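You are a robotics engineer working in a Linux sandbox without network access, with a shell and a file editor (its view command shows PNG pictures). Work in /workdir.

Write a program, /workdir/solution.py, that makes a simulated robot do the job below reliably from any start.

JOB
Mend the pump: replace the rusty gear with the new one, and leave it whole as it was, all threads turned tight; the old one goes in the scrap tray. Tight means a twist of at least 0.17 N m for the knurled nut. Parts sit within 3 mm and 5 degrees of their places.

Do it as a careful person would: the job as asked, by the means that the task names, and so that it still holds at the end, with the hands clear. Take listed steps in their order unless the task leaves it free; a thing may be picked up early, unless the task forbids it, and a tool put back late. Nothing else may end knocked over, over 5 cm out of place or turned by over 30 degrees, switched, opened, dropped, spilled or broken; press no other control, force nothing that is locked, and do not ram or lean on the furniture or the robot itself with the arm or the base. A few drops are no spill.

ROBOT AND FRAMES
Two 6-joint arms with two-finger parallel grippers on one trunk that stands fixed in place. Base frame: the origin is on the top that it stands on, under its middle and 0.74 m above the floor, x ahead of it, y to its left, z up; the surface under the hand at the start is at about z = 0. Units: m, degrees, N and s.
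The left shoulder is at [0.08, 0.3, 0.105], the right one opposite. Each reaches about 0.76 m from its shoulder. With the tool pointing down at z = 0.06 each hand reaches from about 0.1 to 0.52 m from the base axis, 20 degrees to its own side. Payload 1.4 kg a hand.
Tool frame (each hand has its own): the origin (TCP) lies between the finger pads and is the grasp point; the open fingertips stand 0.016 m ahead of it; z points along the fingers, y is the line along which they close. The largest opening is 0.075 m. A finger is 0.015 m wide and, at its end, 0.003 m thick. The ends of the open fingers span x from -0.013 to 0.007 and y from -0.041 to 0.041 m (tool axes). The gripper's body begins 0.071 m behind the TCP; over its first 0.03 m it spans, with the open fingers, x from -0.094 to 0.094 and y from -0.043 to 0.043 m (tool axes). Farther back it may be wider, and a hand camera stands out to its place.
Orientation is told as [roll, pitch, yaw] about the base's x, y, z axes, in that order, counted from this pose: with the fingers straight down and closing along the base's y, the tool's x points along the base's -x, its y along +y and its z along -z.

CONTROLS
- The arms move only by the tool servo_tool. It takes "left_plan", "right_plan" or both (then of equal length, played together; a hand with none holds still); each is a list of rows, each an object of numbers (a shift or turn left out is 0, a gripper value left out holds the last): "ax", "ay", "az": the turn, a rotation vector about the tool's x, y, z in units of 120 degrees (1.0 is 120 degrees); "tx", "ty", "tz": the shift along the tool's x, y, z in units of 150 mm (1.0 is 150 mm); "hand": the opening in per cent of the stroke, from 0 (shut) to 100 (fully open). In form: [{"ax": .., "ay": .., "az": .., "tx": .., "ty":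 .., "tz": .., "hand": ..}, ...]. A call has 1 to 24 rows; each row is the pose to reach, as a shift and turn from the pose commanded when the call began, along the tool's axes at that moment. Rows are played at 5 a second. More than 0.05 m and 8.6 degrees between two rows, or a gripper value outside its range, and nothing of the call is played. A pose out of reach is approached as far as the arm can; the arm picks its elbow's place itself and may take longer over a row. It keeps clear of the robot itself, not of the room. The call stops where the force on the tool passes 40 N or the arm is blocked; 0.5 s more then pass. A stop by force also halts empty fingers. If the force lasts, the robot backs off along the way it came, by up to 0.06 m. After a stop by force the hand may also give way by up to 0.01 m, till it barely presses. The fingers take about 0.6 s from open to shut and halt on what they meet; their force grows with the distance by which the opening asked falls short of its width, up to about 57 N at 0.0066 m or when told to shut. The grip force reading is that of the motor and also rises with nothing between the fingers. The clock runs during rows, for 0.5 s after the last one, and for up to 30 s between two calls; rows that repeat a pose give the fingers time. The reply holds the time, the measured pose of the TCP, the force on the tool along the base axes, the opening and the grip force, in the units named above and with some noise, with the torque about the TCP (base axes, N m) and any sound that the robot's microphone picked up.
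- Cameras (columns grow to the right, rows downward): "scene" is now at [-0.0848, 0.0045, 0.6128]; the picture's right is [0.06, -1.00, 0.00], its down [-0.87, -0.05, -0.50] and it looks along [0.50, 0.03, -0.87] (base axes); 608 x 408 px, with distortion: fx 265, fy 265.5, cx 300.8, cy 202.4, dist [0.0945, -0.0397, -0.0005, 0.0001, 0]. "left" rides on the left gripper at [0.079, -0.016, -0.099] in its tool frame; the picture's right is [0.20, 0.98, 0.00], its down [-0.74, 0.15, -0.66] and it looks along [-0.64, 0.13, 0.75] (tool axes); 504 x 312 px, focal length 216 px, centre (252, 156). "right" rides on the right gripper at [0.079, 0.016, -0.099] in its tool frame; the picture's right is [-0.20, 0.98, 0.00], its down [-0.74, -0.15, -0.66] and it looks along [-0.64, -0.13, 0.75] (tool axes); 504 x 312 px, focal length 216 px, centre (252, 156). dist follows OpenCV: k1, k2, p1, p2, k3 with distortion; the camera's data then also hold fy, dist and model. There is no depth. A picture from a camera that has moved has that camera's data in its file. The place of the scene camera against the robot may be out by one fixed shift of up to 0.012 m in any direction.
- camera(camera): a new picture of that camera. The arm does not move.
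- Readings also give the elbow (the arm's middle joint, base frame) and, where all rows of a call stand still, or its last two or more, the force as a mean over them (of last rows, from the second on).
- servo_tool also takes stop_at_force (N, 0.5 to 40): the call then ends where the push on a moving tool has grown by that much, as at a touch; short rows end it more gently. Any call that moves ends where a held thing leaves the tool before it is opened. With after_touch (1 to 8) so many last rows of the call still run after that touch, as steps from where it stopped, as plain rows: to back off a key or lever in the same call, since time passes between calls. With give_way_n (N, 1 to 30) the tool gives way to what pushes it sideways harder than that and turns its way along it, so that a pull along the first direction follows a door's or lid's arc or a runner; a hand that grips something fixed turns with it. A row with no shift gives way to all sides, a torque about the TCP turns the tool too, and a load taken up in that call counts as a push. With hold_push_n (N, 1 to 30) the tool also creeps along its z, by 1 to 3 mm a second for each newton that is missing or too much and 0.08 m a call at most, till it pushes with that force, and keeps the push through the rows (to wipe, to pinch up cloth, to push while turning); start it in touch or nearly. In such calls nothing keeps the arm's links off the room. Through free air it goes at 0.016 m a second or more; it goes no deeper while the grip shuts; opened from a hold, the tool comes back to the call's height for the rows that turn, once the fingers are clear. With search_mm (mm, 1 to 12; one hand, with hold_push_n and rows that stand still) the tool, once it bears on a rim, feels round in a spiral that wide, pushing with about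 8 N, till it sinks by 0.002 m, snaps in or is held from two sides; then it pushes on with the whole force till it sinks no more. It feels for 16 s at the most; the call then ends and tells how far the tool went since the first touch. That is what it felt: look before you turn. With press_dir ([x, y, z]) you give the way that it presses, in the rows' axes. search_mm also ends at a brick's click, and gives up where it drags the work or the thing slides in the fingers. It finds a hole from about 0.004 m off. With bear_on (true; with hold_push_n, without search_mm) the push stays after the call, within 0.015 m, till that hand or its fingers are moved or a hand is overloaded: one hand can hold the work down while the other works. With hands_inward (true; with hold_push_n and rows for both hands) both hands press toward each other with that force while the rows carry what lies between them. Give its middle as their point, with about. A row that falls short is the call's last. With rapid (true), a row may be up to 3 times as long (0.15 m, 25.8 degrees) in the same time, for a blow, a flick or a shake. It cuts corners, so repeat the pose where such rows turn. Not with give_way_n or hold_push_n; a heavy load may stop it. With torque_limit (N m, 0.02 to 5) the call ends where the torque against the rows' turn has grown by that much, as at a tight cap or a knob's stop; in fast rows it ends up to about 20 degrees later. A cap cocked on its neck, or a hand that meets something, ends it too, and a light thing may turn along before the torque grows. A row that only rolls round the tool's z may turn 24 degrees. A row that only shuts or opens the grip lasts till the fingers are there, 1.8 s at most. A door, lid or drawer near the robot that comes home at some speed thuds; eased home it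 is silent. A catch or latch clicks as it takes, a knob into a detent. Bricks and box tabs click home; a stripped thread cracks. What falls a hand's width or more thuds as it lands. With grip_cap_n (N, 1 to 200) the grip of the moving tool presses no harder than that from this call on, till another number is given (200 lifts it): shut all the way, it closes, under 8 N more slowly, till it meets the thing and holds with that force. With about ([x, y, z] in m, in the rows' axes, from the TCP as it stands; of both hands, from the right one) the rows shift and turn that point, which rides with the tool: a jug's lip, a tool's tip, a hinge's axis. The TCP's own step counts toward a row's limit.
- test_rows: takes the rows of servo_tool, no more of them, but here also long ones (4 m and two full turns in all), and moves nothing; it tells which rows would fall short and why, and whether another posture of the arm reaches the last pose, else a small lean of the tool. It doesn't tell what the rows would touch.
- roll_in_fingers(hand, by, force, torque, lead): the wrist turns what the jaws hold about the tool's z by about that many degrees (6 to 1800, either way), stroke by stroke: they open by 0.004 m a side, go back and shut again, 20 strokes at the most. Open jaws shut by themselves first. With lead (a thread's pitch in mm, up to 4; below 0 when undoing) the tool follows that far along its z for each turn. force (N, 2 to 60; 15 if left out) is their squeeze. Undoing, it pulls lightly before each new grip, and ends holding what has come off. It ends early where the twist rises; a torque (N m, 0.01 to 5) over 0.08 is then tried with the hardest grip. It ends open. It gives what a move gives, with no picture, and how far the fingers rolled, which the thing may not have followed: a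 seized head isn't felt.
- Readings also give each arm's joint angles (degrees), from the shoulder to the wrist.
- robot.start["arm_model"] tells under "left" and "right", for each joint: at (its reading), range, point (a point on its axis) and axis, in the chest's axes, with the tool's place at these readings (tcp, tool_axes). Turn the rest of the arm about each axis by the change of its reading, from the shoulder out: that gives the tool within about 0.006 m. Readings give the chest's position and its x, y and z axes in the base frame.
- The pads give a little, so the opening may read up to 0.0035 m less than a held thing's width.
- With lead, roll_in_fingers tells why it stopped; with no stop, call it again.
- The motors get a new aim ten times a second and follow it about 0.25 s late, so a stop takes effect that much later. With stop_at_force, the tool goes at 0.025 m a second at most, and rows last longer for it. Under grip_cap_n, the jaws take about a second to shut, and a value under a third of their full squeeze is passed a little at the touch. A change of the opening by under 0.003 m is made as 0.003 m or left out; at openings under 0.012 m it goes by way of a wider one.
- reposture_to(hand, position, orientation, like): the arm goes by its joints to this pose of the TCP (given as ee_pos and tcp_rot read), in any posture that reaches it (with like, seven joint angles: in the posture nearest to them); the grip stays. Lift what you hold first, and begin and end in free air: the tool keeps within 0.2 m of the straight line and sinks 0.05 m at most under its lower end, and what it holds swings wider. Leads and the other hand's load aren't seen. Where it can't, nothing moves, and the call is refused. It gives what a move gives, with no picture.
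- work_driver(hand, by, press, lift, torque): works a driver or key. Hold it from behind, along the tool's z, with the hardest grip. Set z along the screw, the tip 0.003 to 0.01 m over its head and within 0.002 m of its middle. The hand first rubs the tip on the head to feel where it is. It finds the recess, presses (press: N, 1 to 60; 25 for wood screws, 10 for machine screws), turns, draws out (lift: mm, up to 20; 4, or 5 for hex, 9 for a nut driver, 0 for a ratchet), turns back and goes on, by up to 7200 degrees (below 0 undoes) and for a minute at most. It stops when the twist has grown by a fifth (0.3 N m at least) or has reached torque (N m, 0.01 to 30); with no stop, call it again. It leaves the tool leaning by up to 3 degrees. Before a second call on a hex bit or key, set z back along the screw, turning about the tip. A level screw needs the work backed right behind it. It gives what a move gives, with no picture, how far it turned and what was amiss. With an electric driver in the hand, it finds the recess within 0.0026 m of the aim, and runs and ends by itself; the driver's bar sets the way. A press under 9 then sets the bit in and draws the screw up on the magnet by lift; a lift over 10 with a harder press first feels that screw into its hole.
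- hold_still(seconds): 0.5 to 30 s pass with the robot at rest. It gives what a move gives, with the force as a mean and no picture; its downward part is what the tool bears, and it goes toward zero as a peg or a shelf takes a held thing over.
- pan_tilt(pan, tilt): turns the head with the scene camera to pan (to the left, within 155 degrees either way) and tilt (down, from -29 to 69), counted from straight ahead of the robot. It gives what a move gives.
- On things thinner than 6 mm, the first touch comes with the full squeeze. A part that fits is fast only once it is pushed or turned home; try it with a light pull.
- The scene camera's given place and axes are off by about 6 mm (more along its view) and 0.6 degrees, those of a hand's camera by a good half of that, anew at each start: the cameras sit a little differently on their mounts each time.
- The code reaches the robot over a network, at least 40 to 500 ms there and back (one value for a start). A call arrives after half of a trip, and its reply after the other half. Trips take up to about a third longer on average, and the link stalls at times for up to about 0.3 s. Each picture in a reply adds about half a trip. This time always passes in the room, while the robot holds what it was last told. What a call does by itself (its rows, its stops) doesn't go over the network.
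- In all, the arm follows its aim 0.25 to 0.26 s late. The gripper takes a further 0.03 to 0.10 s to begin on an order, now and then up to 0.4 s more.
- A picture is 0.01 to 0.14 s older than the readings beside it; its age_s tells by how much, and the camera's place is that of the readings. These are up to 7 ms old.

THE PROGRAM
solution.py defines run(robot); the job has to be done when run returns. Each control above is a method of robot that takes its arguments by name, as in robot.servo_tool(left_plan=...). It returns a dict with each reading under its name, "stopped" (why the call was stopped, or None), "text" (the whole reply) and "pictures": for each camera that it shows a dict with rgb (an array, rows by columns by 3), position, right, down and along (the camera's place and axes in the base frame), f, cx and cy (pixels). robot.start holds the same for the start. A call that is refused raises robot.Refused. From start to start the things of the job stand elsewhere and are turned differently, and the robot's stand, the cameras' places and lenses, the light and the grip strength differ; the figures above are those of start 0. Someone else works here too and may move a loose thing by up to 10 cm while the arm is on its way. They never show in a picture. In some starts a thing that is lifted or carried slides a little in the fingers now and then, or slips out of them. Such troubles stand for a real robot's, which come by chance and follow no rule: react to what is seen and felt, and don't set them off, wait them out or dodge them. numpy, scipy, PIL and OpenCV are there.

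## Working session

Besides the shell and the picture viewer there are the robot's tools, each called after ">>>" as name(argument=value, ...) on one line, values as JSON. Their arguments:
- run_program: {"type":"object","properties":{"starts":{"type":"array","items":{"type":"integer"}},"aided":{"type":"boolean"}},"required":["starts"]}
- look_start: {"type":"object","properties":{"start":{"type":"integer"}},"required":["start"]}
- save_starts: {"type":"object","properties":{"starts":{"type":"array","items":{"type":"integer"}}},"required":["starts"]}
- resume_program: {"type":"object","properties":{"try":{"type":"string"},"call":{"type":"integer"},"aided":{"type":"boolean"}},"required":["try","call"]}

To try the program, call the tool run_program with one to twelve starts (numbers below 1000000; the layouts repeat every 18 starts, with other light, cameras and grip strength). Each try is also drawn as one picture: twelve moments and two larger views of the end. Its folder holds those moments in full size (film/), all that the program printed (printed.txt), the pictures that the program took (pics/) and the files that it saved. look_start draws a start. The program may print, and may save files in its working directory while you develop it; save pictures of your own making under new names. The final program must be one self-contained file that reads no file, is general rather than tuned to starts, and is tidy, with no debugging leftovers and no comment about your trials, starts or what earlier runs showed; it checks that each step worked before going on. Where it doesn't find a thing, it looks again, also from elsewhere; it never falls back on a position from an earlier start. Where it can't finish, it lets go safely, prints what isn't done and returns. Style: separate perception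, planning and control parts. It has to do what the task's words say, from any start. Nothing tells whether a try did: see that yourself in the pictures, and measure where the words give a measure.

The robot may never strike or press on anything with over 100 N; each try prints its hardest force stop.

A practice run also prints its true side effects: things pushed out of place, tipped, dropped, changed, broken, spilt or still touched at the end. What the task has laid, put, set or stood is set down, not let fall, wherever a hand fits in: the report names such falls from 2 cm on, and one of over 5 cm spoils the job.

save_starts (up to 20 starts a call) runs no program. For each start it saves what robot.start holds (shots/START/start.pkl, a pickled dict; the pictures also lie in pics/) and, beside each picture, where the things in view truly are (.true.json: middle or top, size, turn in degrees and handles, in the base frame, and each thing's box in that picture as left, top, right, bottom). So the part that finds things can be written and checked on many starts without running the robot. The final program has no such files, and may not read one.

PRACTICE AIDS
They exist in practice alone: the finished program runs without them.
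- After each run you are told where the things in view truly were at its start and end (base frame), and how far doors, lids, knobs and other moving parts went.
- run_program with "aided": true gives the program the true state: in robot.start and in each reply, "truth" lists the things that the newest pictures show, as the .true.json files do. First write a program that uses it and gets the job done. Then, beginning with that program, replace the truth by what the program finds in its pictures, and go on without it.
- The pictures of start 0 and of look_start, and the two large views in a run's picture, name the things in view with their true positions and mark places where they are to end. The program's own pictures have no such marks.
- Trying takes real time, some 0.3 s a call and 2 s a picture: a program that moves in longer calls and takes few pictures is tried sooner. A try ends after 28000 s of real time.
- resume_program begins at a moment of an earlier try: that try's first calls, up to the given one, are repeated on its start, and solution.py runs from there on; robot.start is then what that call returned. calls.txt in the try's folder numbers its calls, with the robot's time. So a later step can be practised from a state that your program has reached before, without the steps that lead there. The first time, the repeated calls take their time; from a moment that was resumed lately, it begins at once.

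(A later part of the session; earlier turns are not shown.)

```bash
cd /workdir && cat src/d_z_find.py src/d_z_lying.py src/e_arm.py
```

```text
# ======================================================================================
# Perception: finding things on the bench. Poses here are in the base frame.
# ======================================================================================

CELL = 3 * MM
GRID = np.dstack(np.meshgrid(np.arange(0.08, 0.62, CELL), np.arange(-0.45, 0.56, CELL), indexing='ij'))


def in_camera(view, bodies):
    back = inv(view.place)
    return [(shape, back @ T) for shape, T in bodies]


def from_above(view, height, bodies=()):
    """The pixels of a level grid at this height, and which of them show neither a known body nor the robot."""
    points = apply(inv(view.place), np.dstack([GRID, np.full(GRID.shape[:2], height)]))
    pixels = view.project(points)
    shown = (points[..., 2] > 0.05) & view.inside(pixels)
    on_bench = points[shown] * view.place[2, 3] / (view.place[2, 3] - height)
    shown[shown] = ~view.hidden(on_bench, view.blockers + in_camera(view, bodies), 3 * MM)
    return pixels, shown


def hints(view, thing, bodies=(), count=4):
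    """Places (x, y) where a patch of the thing's size stands out, the likeliest first: by its tint, or, as steel
    mirrors the colours round it, by edges that run all ways."""
    pixels, shown = from_above(view, 0.6 * thing.height, bodies)
    size = np.sqrt(thing.half.prod()) / CELL

    def mean(values, spread, floor):
        share = cv2.GaussianBlur(shown.astype(float), (0, 0), spread)
        return cv2.GaussianBlur(values * shown, (0, 0), spread) / np.maximum(share, floor)

    if thing.tint is None:
        xx, yy, xy = (mean(values, 0.8 * size, 0.7) for values in view.sample(view.grain, pixels).transpose(2, 0, 1))
        response = 2 * ((xx + yy) / 2 - np.hypot((xx - yy) / 2, xy))
    else:
        colours = view.sample(view.colours, pixels)[..., :2]
        along = colours @ thing.tint / norm(thing.tint) ** 2
        aside = np.linalg.norm(colours - along[..., None] * thing.tint, axis=2)
        likeness = np.clip(1.6 * along - 0.5, 0, 1) * np.exp(-(aside / (0.06 + 0.3 * norm(thing.tint))) ** 2)
        response = mean(likeness, 0.5 * size, 0.7) - 1.3 * mean(likeness, 1.5 * size, 0.3)
    peaks = (response >= cv2.dilate(response, np.ones((9, 9)))) & (response > 0.08)
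    return GRID[peaks][np.argsort(-response[peaks])[:count]]


def locate(view, thing, guesses, bodies=(), reach=15 * MM, loose=2 * MM, tries=3):
    """Fits a thing that stands near one of the guessed poses, its height out by `loose`. Returns pose and score."""
    back, others = inv(view.place), in_camera(view, bodies)
    doubt = np.r_[6 * MM, 6 * MM, loose, 0.4 * DEG, 0.4 * DEG, 7 * DEG]

    def fitter(T, shift):
        T = view.slid(T, shift, back[:3, 2], thing.middle)
        return view.fit(thing.shape, T, pose(T[:3, 3], back[:3, :3]), doubt, others)

    pixels = int(reach * view.focal[0] / norm(guesses[0][:3, 3] - view.place[:3, 3])) + 2
    T, score = view.search(thing.shape, [back @ T for T in guesses], pixels, fitter, others, tries=tries)
    return view.place @ T, score


def every_yaw(thing, T):
    count = max(1, round(thing.period / min(10 * DEG, 4 * MM / thing.radius + 5 * DEG)))
    return [moved(T, by=UP * thing.period * k / count) for k in range(count)]


def discover(view, thing, bodies=(), heights=(0.0,), count=4):
    """Every (pose, score) at which the thing might stand in this picture, the best first."""
    found = []
    for x, y in hints(view, thing, bodies, count):
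        guesses = [T for z in heights for T in every_yaw(thing, pose([x, y, z]))]
        found.append(locate(view, thing, guesses, bodies, 10 * MM + 0.3 * thing.radius))
    return sorted(found, key=lambda fit: -fit[1])


def find_leaflet(view):
    """The pose of the leaflet's foot: a long line with wood before it and white paper behind. None without one."""
    pixels, shown = from_above(view, 0.0)
    colours = view.sample(view.colours, pixels)
    pale = (shown & (colours[..., 2] > 0.25) & (colours[..., 1] < -0.08)).astype(np.float32)
    wood = (shown & (np.abs(colours[..., :2]) < 0.1).all(2)).astype(np.float32)
    best, place = 0.3, None
    for yaw in np.arange(-40, 41, 2) * DEG:
        strip = np.zeros((3, 151, 151), np.float32)
        for layer, (first, last) in zip(strip, ((1, 5), (-5, -1))):
            corners = box((last - first) / 2, 70, ((last + first) / 2, 0)) @ spin(yaw)[:2, :2].T + 75
            cv2.fillConvexPoly(layer, np.round(corners[:, ::-1]).astype(np.int32), 1.0)
        behind, before = (cv2.filter2D(image, -1, layer / layer.sum(), borderType=cv2.BORDER_CONSTANT)
                          for image, layer in zip((pale, wood), strip))
        response = behind * np.minimum(before + 0.3, 1)
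        if response.max() > best:
            best = response.max()
            place = pose([*GRID.reshape(-1, 2)[response.argmax()], 0]) @ spin(yaw)
    return place


def find_mount(view, tool, opening):
    """The camera's true pose on the tool, from where the fingers show."""
    gripper, told = gripper_shape(opening), inv(view.place) @ tool
    doubt = np.r_[[4 * MM] * 3, [0.3 * DEG] * 3]

    def fitter(T, shift):
        return view.fit(gripper, told, np.eye(4), doubt, start=view.slid(T, shift, UP), spreads=(3, 2, 1.5, 1, 0.7))

    T, score = view.search(gripper, [moved(told, (0, 0, z * MM)) for z in (-5, 0, 5)], 18, fitter)
    log('mount', score, mmdeg(gap(told, T)))  #dev
    return inv(T if score > 0.35 else told)


def fit_afresh(view, shape, expected, others=()):
    """Pose (in the camera) and score of a large body, while the camera's own pose is still rough."""
    told = inv(view.place) @ expected
    doubt = np.r_[[12 * MM] * 3, [4 * DEG] * 3]

    def fitter(T, shift):
        start = view.swung(T, shift, (0, 0, 0.04))
        return view.fit(shape, told, np.eye(4), doubt, others, start, spreads=(4, 3, 2, 1.5, 1, 0.7))

    guesses = [spin(roll * DEG) @ moved(told, told[:3, 3] * far) for roll in (-6, -2, 2, 6) for far in (-0.05, 0.05)]
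    return view.search(shape, guesses, 55, fitter, others, blur=2.0, tries=4)


def fit_in_hand(view, part, hold):
    """Pose in the tool frame and score of a part that is thought to be held so; it may have slid."""
    expected = view.tool @ hold
    T, score = view.fit(part.shape, expected, view.tool, np.r_[1.5 * MM, 0.4 * MM, 0.8 * MM, 0.6 * DEG, 1.5 * DEG, 4 * DEG])
    doubt = np.r_[3 * MM, 0.5 * MM, 4 * MM, 0.8 * DEG, 6 * DEG, 8 * DEG]

    def fitter(guess, shift):
        start = view.slid(guess, shift, view.tool[:3, 0], part.middle)
        return view.fit(part.shape, expected, view.tool, doubt, start=start)

    guesses = [view.tool @ pose(rotation=turn([0, pitch * DEG, 0])) @ hold for pitch in (-12, -6, 0, 6, 12)]
    slid, better = view.search(part.shape, guesses, 10, fitter)
    log('   in hand', part.name, score, mmdeg(gap(hold, inv(view.tool) @ T)), better, mmdeg(gap(hold, inv(view.tool) @ slid)))  #dev
    return (inv(view.tool) @ slid, better) if better > score + 0.12 else (inv(view.tool) @ T, score)


def rise_on_pump(view, part, pump, seat, others, highest):
    """How far above its seat a part sits on its pins, how it is tilted there, and the fit's score."""
    back, others = inv(view.place), in_camera(view, others)
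    poses = [back @ pump @ pose(UP * z) @ seat for z in np.arange(-1 * MM, highest, 0.8 * MM)]
    scores = [view.score(part.shape, T, view.visible(part.shape, T, others)) for T in poses]
    T = poses[int(np.argmax(scores))]
    doubt = np.r_[0.25 * MM, 0.25 * MM, 2 * MM, 1 * DEG, 1 * DEG, 3 * DEG]
    T, score = view.fit(part.shape, T, T, doubt, others, spreads=(1.5, 1.0, 0.7))
    off = inv(back @ pump @ seat) @ T
    return off[2, 3], tilt_of(off), score


# ======================================================================================
# Perception: finding a part that has fallen and may lie any way up, on anything
# ======================================================================================

def attitudes(part):
    """Poses about the part's middle that coarsely cover all the ways it may lie."""
    if part.is_round:
        phases = np.arange(3 if part.period else 1) * part.period / 3
        turns = [turn(UP * azimuth) @ turn([tilt, 0, 0]) @ turn(UP * phase)
                 for tilt in np.arange(0, 91 if part.two_faced else 181, 18) * DEG
                 for azimuth in np.linspace(0, 360 * DEG, int(18 * np.sin(tilt)) + 1, endpoint=False) for phase in phases]
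    else:
        rolls = (0, 35, -35, 70, -70) + (() if part.two_faced else (120, -120, 160, -160))
        leans = np.array([(0, roll, 0) for roll in rolls] + [(pitch, 0, 0) for pitch in (22, -22, 45, -45)]) * DEG
        turns = [turn(UP * yaw) @ turn(lean) for lean in leans for yaw in np.arange(0, part.period - 1e-6, 10 * DEG)]
    return [pose(rotation=rotation) @ pose(-part.middle) for rotation in turns]


def unexplained(view, bodies):
    """1 for the pixels that lie neither on the hand nor on an edge of a known body."""
    known = cv2.dilate(view.silhouette(view.blockers), np.ones((7, 7), np.uint8))
    bodies = in_camera(view, bodies)
    for shape, T in bodies:
        index = view.visible(shape, T, [body for body in bodies if body[0] is not shape])
        ends = [view.project(apply(T, shape.points[index] + side * shape.steps[index])) for side in (-0.5, 0.5)]
        cv2.polylines(known, np.round(np.stack(ends, 1)).astype(np.int32), False, 1, 4)
    return 1 - known


def oddities(view, part, bench, count=5):
    """Points where the part's middle may be: where edges run all ways that no known body accounts for, at a height
    where something could lie. A flat part has few edges, so its tint and the pump's top are tried."""
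    bodies, eye, pump = bench.bodies(part), view.place[:3, 3], bench.pump.place
    if not part.is_round:
        points = [np.r_[point, 12 * MM] for point in hints(view, part, bodies, 2)]
        return points + list(apply(pump, np.array([(0, 0, 75), (45, 0, 35), (-45, 0, 35)]) * MM))
    xx, yy, xy = cv2.GaussianBlur(view.grain * unexplained(view, bodies)[..., None], (0, 0), 7).transpose(2, 0, 1)
    response = xx + yy - np.hypot(xx - yy, 2 * xy)
    rows, columns = np.nonzero((response >= cv2.dilate(response, np.ones((15, 15)))) & (response > 0.12))
    order = np.argsort(-response[rows, columns])
    parts = [apply(other.place, other.middle) for other in bench.loose_things(part) if isinstance(other, Part)]
    found = []
    for ray in view.rays(np.c_[columns, rows][order]) @ view.place[:3, :3].T:
        points = [eye + ray * (z - eye[2]) / min(ray[2], -1e-3) for z in np.array([14, 34, 57, 80]) * MM]
        points = [point for point in points if norm(point - eye) < 0.42
                  and -2 * MM < min(point[2], bench.pump_shape(part).distance(apply(inv(pump), [point]), 1)) < 20 * MM
                  and not view.hidden(apply(inv(view.place), [point + UP * 8 * MM]), in_camera(view, bodies), -4 * MM)[0]
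                  and all(norm(point - other) > 16 * MM for other in parts)]
        found += [points] if points else []
    return [point for points in found[:count] for point in points]


def merit(view, part, T, others=()):
    """The length of the part's outline (T is in the camera) that has edges under it beyond what chance gives."""
    score, length = view.support(part.shape, T, view.visible(part.shape, T, others))
    return length * (score - 0.15)


def likely_poses(view, part, point, count):
    """The best (merit, pose) of the part with its middle near this point, by one picture."""
    guesses = [inv(view.place) @ pose(point) @ attitude for attitude in attitudes(part)]
    pixels = int((9 * MM + 0.35 * part.radius) * view.focal[0] / norm(point - view.place[:3, 3])) + 2
    hits = [(score, k, shift) for k, T in enumerate(guesses) for score, shift in view.sweep(part.shape, T, pixels, (), 1.5, 1)]
    fits = []
    for _, k, shift in sorted(hits, key=lambda hit: -hit[0])[:3 * count]:
        T = view.swung(guesses[k], shift, part.middle)
        T, _ = view.fit(part.shape, T, T @ pose(part.middle), np.r_[[8 * MM] * 3, [12 * DEG] * 3],
                        spreads=(2.5, 2, 1.5, 1, 0.7, 0.7))
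        fits.append((merit(view, part, T), view.place @ T))
    return sorted(fits, key=lambda fit: -fit[0])[:count]


def fit_together(views, part, T, bodies):
    """Fits the part to several pictures at once. Returns its mean merit and its pose."""
    shape, backs = part.shape, [inv(view.place) for view in views]
    damping = np.diag(np.r_[[4 * MM] * 3, [8 * DEG] * 3] ** -2.0)
    for spread in (3.5, 2.5, 1.8, 1.3):
        shown = [view.visible(shape, back @ T) for view, back in zip(views, backs)]
        for _ in range(3):
            frame = pose(apply(T, part.middle))
            stiffness, force = map(sum, zip(*(view.pull(shape, back @ T, index, back @ frame, spread)
                                              for view, back, index in zip(views, backs, shown))))
            T = frame @ twist_pose(np.linalg.solve(stiffness + damping, force)) @ inv(frame) @ T
    merits = []
    for view, back in zip(views, backs):
        others = in_camera(view, bodies)
        own, _ = view.fit(shape, back @ T, back @ pose(apply(T, part.middle)), np.r_[[0.7 * MM] * 3, [1 * DEG] * 3],
                          others, spreads=(1.2, 0.8))
        merits.append(merit(view, part, own, others))
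    sunk = max(0.0, -apply(T, shape.corners)[:, 2].min() - 4 * MM)
    return np.mean(merits) - 3 * sunk, T


def identify(views, part, point, bodies):
    """Merit and pose of the part near this point, by pictures from several sides."""
    poses = [T for view in views[-2:] for _, T in likely_poses(view, part, point, 7)]
    fits = sorted((fit_together(views, part, T, bodies) for T in poses), key=lambda fit: -fit[0])
    if not part.two_faced:
        fits += [fit_together(views, part, T @ spin(yaw) @ part.turned_over, bodies) for _, T in fits[:3] for yaw in (0, np.pi)]
    value, T = max(fits, key=lambda fit: fit[0], default=(0.0, pose(point)))
    return value, T @ part.turned_over if part.two_faced and T[2, 2] < 0 else T


def follow_up(view, part, bodies):
    """Pose and score of a part that lies, any way up, very near its known place."""
    expected, others = inv(view.place) @ part.place, in_camera(view, bodies)

    def fitter(T, shift):
        T = view.swung(T, shift, part.middle)
        return view.fit(part.shape, T, pose(apply(T, part.middle)), np.r_[[2.5 * MM] * 3, [2 * DEG] * 3], others)

    T, score = view.search(part.shape, [expected], 9, fitter, others, tries=2)
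    return view.place @ T, score


# ======================================================================================
# Planning: the arm's kinematics, and how its true pose differs from its readings
# ======================================================================================

JOINTS = [0, 1, 3, 4, 5, 6]


class Chain:
    def __init__(self, start, side):
        model, chest = start['arm_model'][side], np.array(start['chest position'])
        self.zero = np.array(model['at'])[JOINTS] * DEG
        self.limits = np.array(model['range'])[JOINTS] * DEG
        self.points = np.array(model['point'])[JOINTS] + chest
        self.axes = unit(np.array(model['axis'])[JOINTS])
        self.tool = pose(model['tcp'] + chest, Rotation.from_matrix(np.array(model['tool_axes']).T).as_matrix())
        self.foot = self.points[0, :2]

    def solve(self, angles):
        """The tool's pose and the Jacobian at these joint angles."""
        T, points, axes = np.eye(4), np.empty((6, 3)), np.empty((6, 3))
        for k in range(6):
            points[k], axes[k] = apply(T, self.points[k]), T[:3, :3] @ self.axes[k]
            rotation = turn(self.axes[k] * (angles[k] - self.zero[k]))
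            T = T @ pose(self.points[k] - rotation @ self.points[k], rotation)
        T = T @ self.tool
        return T, np.vstack([np.cross(axes, T[:3, 3] - points).T, axes.T])

    def forward(self, angles):
        return self.solve(angles)[0]

    def inverse(self, T, near):
        """Joint angles for a pose, or None where it is out of reach."""
        angles = np.array(near, float)
        for _ in range(30):
            now, jacobian = self.solve(angles)
            error = gap(now, T)
            if np.abs(error).max() < 2e-6:
                return angles
            step = np.linalg.solve(jacobian.T @ jacobian + 1e-7 * np.eye(6), jacobian.T @ error)
            angles += step * min(1, 0.35 / np.abs(step).max())
        return None

    def bearing(self, point):
        x, y = np.asarray(point)[:2] - self.foot
        return np.arctan2(y, x)

    def usual(self, T):
        """Rough joint angles for a pose with the tool more or less down."""
        bearing = self.bearing(T[:3, 3])
        angles = self.zero.copy()
        angles[0] += (bearing - self.bearing(self.tool[:3, 3])) * np.sign(self.axes[0, 2])
        angles[5] += wrap(heading(T) - heading(self.tool) - bearing) * np.sign(self.axes[5, 2])
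        return angles

    def leaned(self, T, angle, about=None):
        """The pose with the fingers swung away from the shoulder."""
        about = T[:3, 3] if about is None else about
        bearing = self.bearing(about)
        swing = pose(about, turn(angle * np.array([np.sin(bearing), -np.cos(bearing), 0])))
        return swing @ pose(-about) @ T

    def room(self, angles):
        """How far the nearest joint is from the end of its range."""
        return -np.inf if angles is None else min((angles - self.limits[:, 0]).min(), (self.limits[:, 1] - angles).min())


class Calibration:
    """Joint offsets, the first joint's backlash and the camera's mount, from sightings of things that stand still."""
    NOISE = np.r_[[0.7 * MM] * 3, [0.2 * DEG] * 3]
    DOUBT = np.r_[[2.2 * DEG] * 6, 0.1 * DEG, [0.25 * MM] * 3, [0.35 * DEG] * 3]
    USUAL = np.r_[np.zeros(6), 0.17 * DEG, np.zeros(6)]

    def __init__(self, chain, mount):
        self.chain, self.rough_mount = chain, mount
        self.values = self.USUAL.copy()
        self.sightings, self.marks = [], {}

    def offsets(self, slack, values=None):
        values = self.values if values is None else values
        return values[:6] + np.r_[slack * values[6], np.zeros(5)]

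    def mount(self, values=None):
        values = self.values if values is None else values
        return twist_pose(values[7:13]) @ self.rough_mount

    def add(self, name, rough, doubt, angles, slack, seen):
        """Takes in that a thing, standing level on the bench near `rough`, was `seen` at this pose in the camera."""
        self.marks.setdefault(name, (rough, np.asarray(doubt)))
        self.sightings.append((name, angles, slack, seen))
        names = list(self.marks)
        doubt = np.concatenate([self.DOUBT] + [self.marks[n][1] for n in names])
        usual = np.r_[self.USUAL, np.zeros(3 * len(names))]

        def place(values, name):
            x, y, yaw = values[13 + 3 * names.index(name):][:3]
            return moved(self.marks[name][0], (x, y, 0), (0, 0, yaw))

        def misfit(values):
            rows = [gap(place(values, n), self.chain.forward(a + self.offsets(s, values)) @ self.mount(values) @ T)
                    / self.NOISE for n, a, s, T in self.sightings]
            return np.concatenate(rows + [(values - usual) / doubt])

        values = np.r_[self.values, np.zeros(3 * len(names))]
        for _ in range(3):
            now = misfit(values)
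            slopes = np.array([(misfit(values + step) - now) / 1e-6 for step in np.eye(len(values)) * 1e-6]).T
            values = values - np.linalg.lstsq(slopes, now, rcond=None)[0]
        self.values = values[:13]
        return place(values, name)


class Friction:
    """How far each joint trails its aim: a sag that drifts with posture and load, and a friction either way."""

    def __init__(self):
        self.state = np.array([[0, -0.2, 0, 0.05, 0, 0], [0.3, 0.75, 0.72, 0.6, 0.42, 0.38]]).T * DEG
        self.spread = np.tile(np.diag([0.2 * DEG, 0.15 * DEG]) ** 2, (6, 1, 1))

    def lag(self, way):
        return self.state[:, 0] + way * self.state[:, 1]

    def learn(self, way, lag):
        for k in np.flatnonzero(way):
            spread, row = self.spread[k] + np.diag([0.07 * DEG, 0.015 * DEG]) ** 2, np.array([1, way[k]])
            gain = spread @ row / (row @ spread @ row + (0.16 * DEG) ** 2)
            self.state[k] += gain * np.clip(lag[k] - row @ self.state[k], -0.5 * DEG, 0.5 * DEG)
            self.spread[k] = spread - np.outer(gain, row @ spread)
```

```bash
cd /workdir && cat src/f_hand.py src/g_plan.py src/i_job.py
```

```text
# ======================================================================================
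# Control: one hand
# ======================================================================================

class Trouble(Exception):
    """A step that did not work."""


STROKE = 75 * MM


class Hand:
    """Moves in true poses: it allows for the readings' errors and for the joints' friction."""

    def __init__(self, robot, side):
        self.robot, self.side = robot, side
        self.chain, self.friction = Chain(robot.start, side), Friction()
        self.angles, self.slack = None, 0.0
        self.take(robot.start)
        self.aim, self.aim_known = self.angles.copy(), True
        view = View(robot.start['pictures'][side])
        self.wood = view.wood
        self.calibration = Calibration(self.chain, find_mount(view, read_pose(robot.start, side), self.opening))

    # ---- readings

    def take(self, reply):
        self.reply = reply
        rough = np.array(reply[self.side + '_joint angles'])[JOINTS] * DEG
        now, jacobian = self.chain.solve(rough)
        scale = 1 / np.r_[[0.04 * MM] * 3, [0.04 * DEG] * 9]
        misfit = np.r_[gap(now, read_pose(reply, self.side)), np.zeros(6)]
        angles = rough + np.linalg.lstsq(np.vstack([jacobian, np.eye(6)]) * scale[:, None], misfit * scale, rcond=None)[0]
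        if self.angles is not None:
            self.slack = float(np.clip(self.slack - (angles[0] - self.angles[0]) / (0.17 * DEG), -1, 1))
        self.angles = angles
        self.opening = reply[self.side + '_opening']
        self.force = np.array(reply[self.side + '_force'])
        self.moment = np.array(reply[self.side + '_moment'])

    @property
    def pose(self):
        return self.chain.forward(self.angles + self.calibration.offsets(self.slack))

    @property
    def shape(self):
        return gripper_shape(round(self.opening * 2000) / 2000)

    def look(self):
        view = View(self.robot.camera(camera=self.side)['pictures'][self.side], self.wood)
        mount = self.calibration.mount()
        view.tool, view.place = inv(mount), self.pose @ mount
        view.blockers = [(self.shape, view.tool)]
        return view

    # ---- reach

    def motor_angles(self, T, near=None):
        offsets = self.calibration.offsets(0)
        angles = self.chain.inverse(T, self.chain.usual(T) if near is None else near + offsets)
        return None if angles is None else angles - offsets

    def pose_at(self, angles):
        return self.chain.forward(angles + self.calibration.offsets(0))

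    def reaches(self, T, margin=1.5 * DEG):
        return self.chain.room(self.motor_angles(T)) > margin

    def eased(self, T, about=None, margin=1.2 * DEG):
        """Joint angles for the pose, the tool leaning outward as far as the reach demands; None where that won't do."""
        angles = None
        for lean in np.arange(0, 56, 1.5) * DEG:
            angles = self.motor_angles(self.chain.leaned(T, lean, about), angles)
            if self.chain.room(angles) > margin:
                return angles
        return None

    def clears_body(self, T):
        """Near the arm's own foot or the mast, asks the robot whether it would go to this pose."""
        if norm(T[:2, 3] - self.chain.foot) > 0.2 and norm(T[:2, 3]) > 0.17:
            return True
        reply = self.robot.test_rows(**{self.side + '_plan': [self.row(self.motor_angles(T))]})
        return "robot's body" not in reply['text']

    # ---- motion

    def row(self, aim):
        step = inv(self.chain.forward(self.aim)) @ self.chain.forward(aim)
        values = np.r_[step[:3, 3] / 0.15, turn_vector(step[:3, :3]) / (120 * DEG)]
        return dict(zip(('tx', 'ty', 'tz', 'ax', 'ay', 'az'), map(float, values)))

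    def send(self, aims, openings=None, **options):
        """Plays rows that aim the motors at these joint angles; `openings` maps a row's number to the fingers'
        opening from there on. True if all rows were played."""
        limits = np.array([0.045, 8 * DEG]) * (3 if options.get('rapid') else 1)
        rows, last = [], self.aim
        for number, aim in enumerate(aims):
            step = gap(self.chain.forward(last), self.chain.forward(aim))
            count = int(max(np.array([norm(step[:3]), norm(step[3:])]) / limits)) + 1
            rows += [(last + (aim - last) * (k + 1) / count, (openings or {}).get(number)) for k in range(count)]
            last = aim
        for first in range(0, len(rows), 24):
            plan = []
            for aim, opening in rows[first:first + 24]:
                plan.append(self.row(aim))
                if opening is not None:
                    plan[-1]['hand'] = float(np.clip(100 * opening / STROKE, 0, 100))
            self.take(self.robot.servo_tool(**{self.side + '_plan': plan}, **options))
            if self.reply['stopped'] or 'out of reach' in self.reply['text']:
                log('STOP', brief(self.reply))  #dev
                self.aim, self.aim_known = self.angles.copy(), False
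                return False
            self.aim = np.array(aim)
        return True

    def find_aim(self):
        """After a stop it is not known where the motors aim; in free air this sets it anew."""
        if not self.aim_known:
            T = self.chain.forward(self.angles)
            turned = Rotation.from_matrix(T[:3, :3] @ TOOL_DOWN).as_euler('xyz', degrees=True)
            aim = self.angles.copy()
            try:
                self.take(self.robot.reposture_to(hand=self.side, position=T[:3, 3].tolist(), orientation=turned.tolist(),
                                                  like=list(self.reply[self.side + '_joint angles'])))
                self.aim, self.aim_known = aim, not self.reply['stopped']
            except self.robot.Refused:
                pass

    def lead(self, path, free):
        """Aims that run ahead of a path of joint angles by what the friction holds back, and each joint's last run."""
        aims, aim, at, run = [], self.aim.copy(), self.angles.copy(), np.zeros(6)
        backlash = self.calibration.values[6]
        link = at[0] + self.slack * backlash
        for angles in path:
            angles = angles.copy()
            if abs(angles[0] - link) > 0.03 * DEG:
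                angles[0], link = angles[0] + np.sign(angles[0] - link) * backlash, angles[0]
            else:
                angles[0] = at[0]
            step = np.where(np.abs(angles - at) > 0.03 * DEG, angles - at, 0)
            way = np.sign(step)
            lag = self.friction.lag(way)
            if free and norm(path[-1] - self.angles) < 3 * DEG:
                lag = lag + way * np.clip(way * (aim - at - lag), 0, 0.25 * DEG)
            aim = np.where(way, angles + lag, aim)
            run = np.where(way * run < 0, 0, run) + step
            at = at + step
            aims.append(np.clip(aim, self.chain.limits[:, 0] + 0.1 * DEG, self.chain.limits[:, 1] - 0.1 * DEG))
        return aims, run

    def follow(self, path, openings=None, free=True, **options):
        """Moves through these joint angles, in free air or in touch with something. False if it was stopped."""
        aims, run = self.lead(path + path[-1:], free)
        whole = self.send(aims, openings, **options)
        if whole and free and self.aim_known:
            self.friction.learn(np.sign(run) * (np.abs(run) > 0.4 * DEG), self.aim - self.angles)
        return whole

    def line(self, start, target, speed, ease=False):
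        """Joint angles, row by row, along a straight line (speed in m a second)."""
        change, path = gap(start, target), []
        count = int(np.ceil(5 * max(norm(change[:3]) / speed, norm(change[3:]) / (35 * DEG), 0.01)))
        for share in np.arange(1, count + 1) / count:
            T = moved(start, change[:3] * share, change[3:] * share)
            path.append(self.eased(T) if ease else self.motor_angles(T, path[-1] if path else None))
            if self.chain.room(path[-1]) < -3 * DEG:
                raise Trouble('a pose is out of reach')
        return path

    def go(self, target, speed=0.05, free=True, ease=False, opening=None):
        return self.follow(self.line(self.pose, target, speed, ease), None if opening is None else {0: opening}, free)

    def settle(self, target, within=0.5 * MM, tries=4, point=(0, 0, 0)):
        """Creeps up to a pose until this point of the tool is so near its place, seen from above."""
        for _ in range(tries):
            error = gap(self.pose @ pose(point), target @ pose(point))
            if norm(error[:3] * (1, 1, 0.3)) < within and norm(error[3:]) < 0.5 * DEG:
                break
            self.go(target, 0.04)
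        log('   settled', mmdeg(gap(self.pose @ pose(point), target @ pose(point))), _)  #dev

    def relax(self):
        """Stops pushing, and stays where it is."""
        self.send([self.angles + self.friction.lag(0)] * 2)

    def grip(self, opening, force=200):
        self.send([self.aim] * 2, {0: opening}, grip_cap_n=force)


# ======================================================================================
# Planning: routes, grips and free spots
# ======================================================================================

def clearance(movers, bodies, limit):
    """About how near the moving (shape, pose) pairs come to the standing ones, `limit` at most."""
    for shape, T in movers:
        for other, place in bodies:
            between = inv(place) @ T
            limit = other.distance(apply(between, shape.skin), limit)
            limit = shape.distance(apply(inv(between), other.skin), limit)
    return limit


def lowest(movers):
    return min(apply(T, shape.corners)[:, 2].min() for shape, T in movers)


def distance_to(thing, points):
    """From points (x, y) to the thing's footprint."""
    local = (np.asarray(points) - thing.place[:2, 3]) @ spin(yaw_of(thing.place))[:2, :2]
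    low, high = thing.shape.bounds
    return np.linalg.norm(np.maximum(0, np.maximum(low[:2] - local, local - high[:2])), axis=-1)


class Planner:
    MARGIN = 11 * MM        # kept from everything on the way
    CRUISE = 42 * MM        # the hand and its load stay this far above the bench, over what may have been moved there

    def __init__(self, hand, bench):
        self.hand, self.bench = hand, bench

    def route(self, target, load, opening):
        """Joint angles, row by row, that lead up, across and down to the target."""
        hand, here = self.hand, self.hand.pose
        carried = [(gripper_shape(round(max(opening, hand.opening), 3)), np.eye(4))] + load
        bodies = self.bench.bodies()
        floor = self.CRUISE if norm((target - here)[:2, 3]) > 25 * MM else 0
        pace = np.array([0.03, 7 * DEG]) if load else np.array([0.045, 16 * DEG])

        def is_clear(angles):
            movers = [(shape, hand.pose_at(angles) @ T) for shape, T in carried]
            return lowest(movers) > floor and clearance(movers, bodies, self.MARGIN) >= self.MARGIN

        for height in np.arange(0.03, 0.21, 0.008):
            tops = [moved(T, UP * max(0, height - T[2, 3])) for T in (here, target)]
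            first, last = (hand.eased(T) for T in tops)
            if first is None or last is None or not is_clear(first) or not is_clear(last):
                continue
            change = gap(*tops)
            count = int(max(norm(change[:3]) / pace[0], np.abs(last - first).max() / pace[1], norm(change[3:]) / pace[1])) + 1
            shares = (1 - np.cos(np.linspace(0, np.pi, int(1.3 * count) + 2))) / 4 + np.linspace(0, 0.5, int(1.3 * count) + 2)
            across = [first + (last - first) * share for share in shares]
            if all(is_clear(first + (last - first) * share) for share in np.linspace(0, 1, 2 * count + 3)[1:-1]):
                up = hand.line(here, tops[0], 0.07, True) if tops[0][2, 3] > here[2, 3] + 1 * MM else []
                down = hand.line(tops[1], target, 0.07, True) if tops[1][2, 3] > target[2, 3] + 1 * MM else []
                return up + across + across[-1:] * bool(down) + down
        raise Trouble('there is no clear way for the hand')

    def is_free(self, tool, opening, without, margin):
        """Whether the gripper fits in at this pose."""
        movers = [(gripper_shape(round(opening, 3)), tool)]
        return lowest(movers) > -6 * MM and clearance(movers, self.bench.bodies(without), margin) >= margin

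    def viewpoint(self, point, distance=0.11):
        """A pose from which the hand's camera sees the bench round this point; None if there is none."""
        hand = self.hand
        for farther in (0, 0.03, 0.06):
            for turned in (0, -45, 45, -90, 90):
                tool = pointing_down(point, hand.chain.bearing(point) + turned * DEG) @ pose([0.02, 0, -distance - farther])
                angles = hand.eased(tool, np.asarray(point), 3 * DEG)
                if angles is not None and self.is_free(hand.pose_at(angles), STROKE, None, self.MARGIN + 3 * MM):
                    return hand.pose_at(angles)
        return None

    # ---- at the pump

    def mounted_grip(self, part):
        """The tool pose in the pump's frame that takes a mounted part."""
        pump = self.bench.pump.place
        for turned in (0, 180, 30, -30, 150, -150, 60, -60) if part.is_round else (0, 180):
            grip = pointing_down(apply(part.seat, part.grip), part.approach + turned * DEG)
            if (self.hand.reaches(pump @ grip, 4 * DEG) and self.is_free(pump @ grip, part.snug, part, 1 * MM)
                    and self.hand.reaches(backed(pump @ grip, part.mouth - part.seat[2, 3] + 4 * MM))):
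                return grip
        raise Trouble(f'the {part.name} is out of reach')

    def seatings(self, part, hold, approach=None):
        """The poses in the pump's frame in which the part, held so, can be put in; the handiest first."""
        hand, pump = self.hand, self.bench.pump.place
        options = []
        for k in range(round(360 * DEG / part.key)):
            seat = part.seat @ spin(k * part.key)
            tool = seat @ inv(hold)
            options.append((abs(wrap(heading(tool) - (part.approach if approach is None else approach))), seat, pump @ tool))
        for _, seat, tool in sorted(options, key=lambda option: option[0]):
            if (hand.reaches(tool, 4 * DEG) and hand.reaches(moved(tool, UP * (part.mouth - seat[2, 3] + 5 * MM)))
                    and self.is_free(moved(tool, UP * 1.5 * MM), part.snug, part, 1.5 * MM)):
                yield seat

    def stroke(self, centre, low, high):
        """The widest range of headings, half a turn at most, through which the tool can turn about a stud."""
        hand = self.hand
        yaws = hand.chain.bearing(centre[:3, 3]) - yaw_of(centre) + np.arange(-110, 111, 10) * DEG
        good = [all(hand.reaches(centre @ pointing_down(UP * z, yaw)) for z in (low, high)) for yaw in yaws]
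        for span in range(18, 3, -1):
            firsts = [k for k in range(len(yaws) - span) if all(good[k:k + span + 1])]
            if firsts:
                first = firsts[len(firsts) // 2]
                return yaws[first], yaws[first + span]
        raise Trouble('the hand cannot turn at the nut')

    # ---- on the bench

    def grips(self, part):
        """Tool poses in the part's frame at which the hand can take it where it is; the handiest first."""
        hand, place = self.hand, part.place
        bearing = hand.chain.bearing(place[:3, 3]) - yaw_of(place)
        yaws = np.arange(0, 360, 15) * DEG if part.is_round else np.array([-90, 90]) * DEG
        wanted = part.approach if part.key > 100 * DEG else bearing
        yaws = sorted(yaws, key=lambda yaw: abs(wrap(yaw - wanted)))
        for margin in (6 * MM, 2 * MM):
            for pitch in np.array([0, -12, -24, -36]) * DEG:
                for yaw in yaws:
                    grip = pointing_down(part.grip, yaw, pitch)
                    grip = moved(grip, UP * (0.006 * np.sin(-pitch) - 0.016 * (1 - np.cos(pitch))))
                    if place[2, 3] < 8 * MM:
                        grip = moved(grip, UP * max(0, 16.3 * MM - part.grip[2]))
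                    tool = place @ grip
                    if (hand.reaches(tool, 3 * DEG) and hand.reaches(backed(tool, part.height + 8 * MM))
                            and self.is_free(tool, part.opening, part, margin if part.is_round else 1 * MM)
                            and hand.clears_body(tool)):
                        yield grip

    def free_spots(self, part):
        """Points (x, y) on the bench with room for the part and the fingers; the nearest to the pump first."""
        bench = self.bench
        points = GRID[::4, ::4].reshape(-1, 2)
        room = np.min([distance_to(thing, points) for thing in (bench.pump, *bench.loose_things(part))], 0)
        reach = np.linalg.norm(points - self.hand.chain.foot, axis=1)
        good = (room > part.radius + 24 * MM) & (reach > 0.2) & (reach < 0.39) & (points[:, 0] > 0.13 + part.radius)
        cost = np.linalg.norm(points - bench.pump.place[:2, 3], axis=1) + 0.5 * points[:, 0]
        return points[good][np.argsort(cost[good])]

    def can_set_down(self, part, hold, place):
        tool = place @ inv(hold)
        return (self.hand.reaches(tool, 4 * DEG) and self.hand.reaches(moved(tool, UP * 0.025))
                and self.is_free(moved(tool, UP * 1 * MM), part.opening, part, 3 * MM))

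    def parking(self, part, hold):
        """Where to put the part for the time being, turned as nearly as may be as it sits in the pump."""
        bench, places = self.bench, []
        if not part.is_round and bench.rest.place is not None:
            slots = [bench.rest.place @ pose([x, 0, bench.rest.height]) for x in (-0.04, 0.04)]
            others = [p for p in bench.loose_things(part) if isinstance(p, Part)]
            slots = [T for T in slots if all(distance_to(p, T[:2, 3]) > 0.04 for p in others)]
            places += [T @ spin(yaw) for T in sorted(slots, key=lambda T: T[0, 3]) for yaw in (0, np.pi)]
        pump_yaw = yaw_of(bench.pump.place)
        places += [pose([x, y, 0]) @ spin(pump_yaw + yaw * DEG) for x, y in self.free_spots(part)[:40:2]
                   for yaw in (0, 45, -45, 90, -90, 135, -135, 180)]
        for place in places:
            if self.can_set_down(part, hold, place):
                return place
        raise Trouble(f'there is no room to put the {part.name} down')

    def into_tray(self, part, hold):
        """The tool pose that sets the part on the tray's floor, leaning as little as the reach allows."""
        hand, tray = self.hand, self.bench.tray
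        points = [apply(tray.place, [x, y, 0.004]) for x in (-0.03, 0, 0.03) for y in (-0.015, 0, 0.015)]
        points.sort(key=lambda point: norm(point[:2] - hand.chain.foot))
        for lean in np.arange(0, 61, 4) * DEG:
            for point in points[:5]:
                for turned in (60, 90, 30, 0, -30, -60):
                    tool = hand.chain.leaned(pointing_down(point, hand.chain.bearing(point) + turned * DEG), lean)
                    load = tool @ hold
                    tool = moved(tool, np.r_[(point - apply(load, part.middle))[:2], point[2] - lowest([(part.shape, load)])])
                    if (hand.reaches(tool, 3 * DEG) and hand.reaches(moved(tool, UP * 0.045))
                            and self.is_free(tool, part.opening, part, 8 * MM)):
                        return tool
        raise Trouble('the scrap tray is out of reach')


# ======================================================================================
# The job
# ======================================================================================

class Job:
    def __init__(self, robot):
        self.mechanic = Mechanic(robot)
        self.bench = self.mechanic.bench

    def steps(self):
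        mechanic, bench = self.mechanic, self.bench
        return [('survey the bench', mechanic.survey),
                ('find the pump with the hand', mechanic.calibrate),
                ('find the new gear', lambda: mechanic.seek(bench.new_gear, mechanic.gear_hints)),
                *[(f'take off the {part.name}', partial(self.take_off, part))
                  for part in (bench.sprocket, *bench.nuts, bench.cover, bench.plate)],
                ('scrap the rusty gear', self.scrap_old_gear),
                *[(f'put in the {part.name}', partial(mechanic.install, part))
                  for part in (bench.new_gear, bench.plate, bench.cover)],
                *[(f'screw on the {nut.name}', partial(mechanic.screw_on, nut)) for nut in bench.nuts],
                ('click on the sprocket', partial(mechanic.click_on, bench.sprocket)),
                ('move clear', self.move_clear)]

    def take_off(self, part):
        mechanic = self.mechanic
        (mechanic.unscrew if part in self.bench.nuts else mechanic.take_out)(part)
        mechanic.park(part)

    def scrap_old_gear(self):
        self.mechanic.take_out(self.bench.old_gear)
        self.mechanic.scrap(self.bench.old_gear)

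    def move_clear(self):
        hand = self.mechanic.hand
        self.mechanic.travel(hand.pose_at(hand.chain.zero), STROKE)
```

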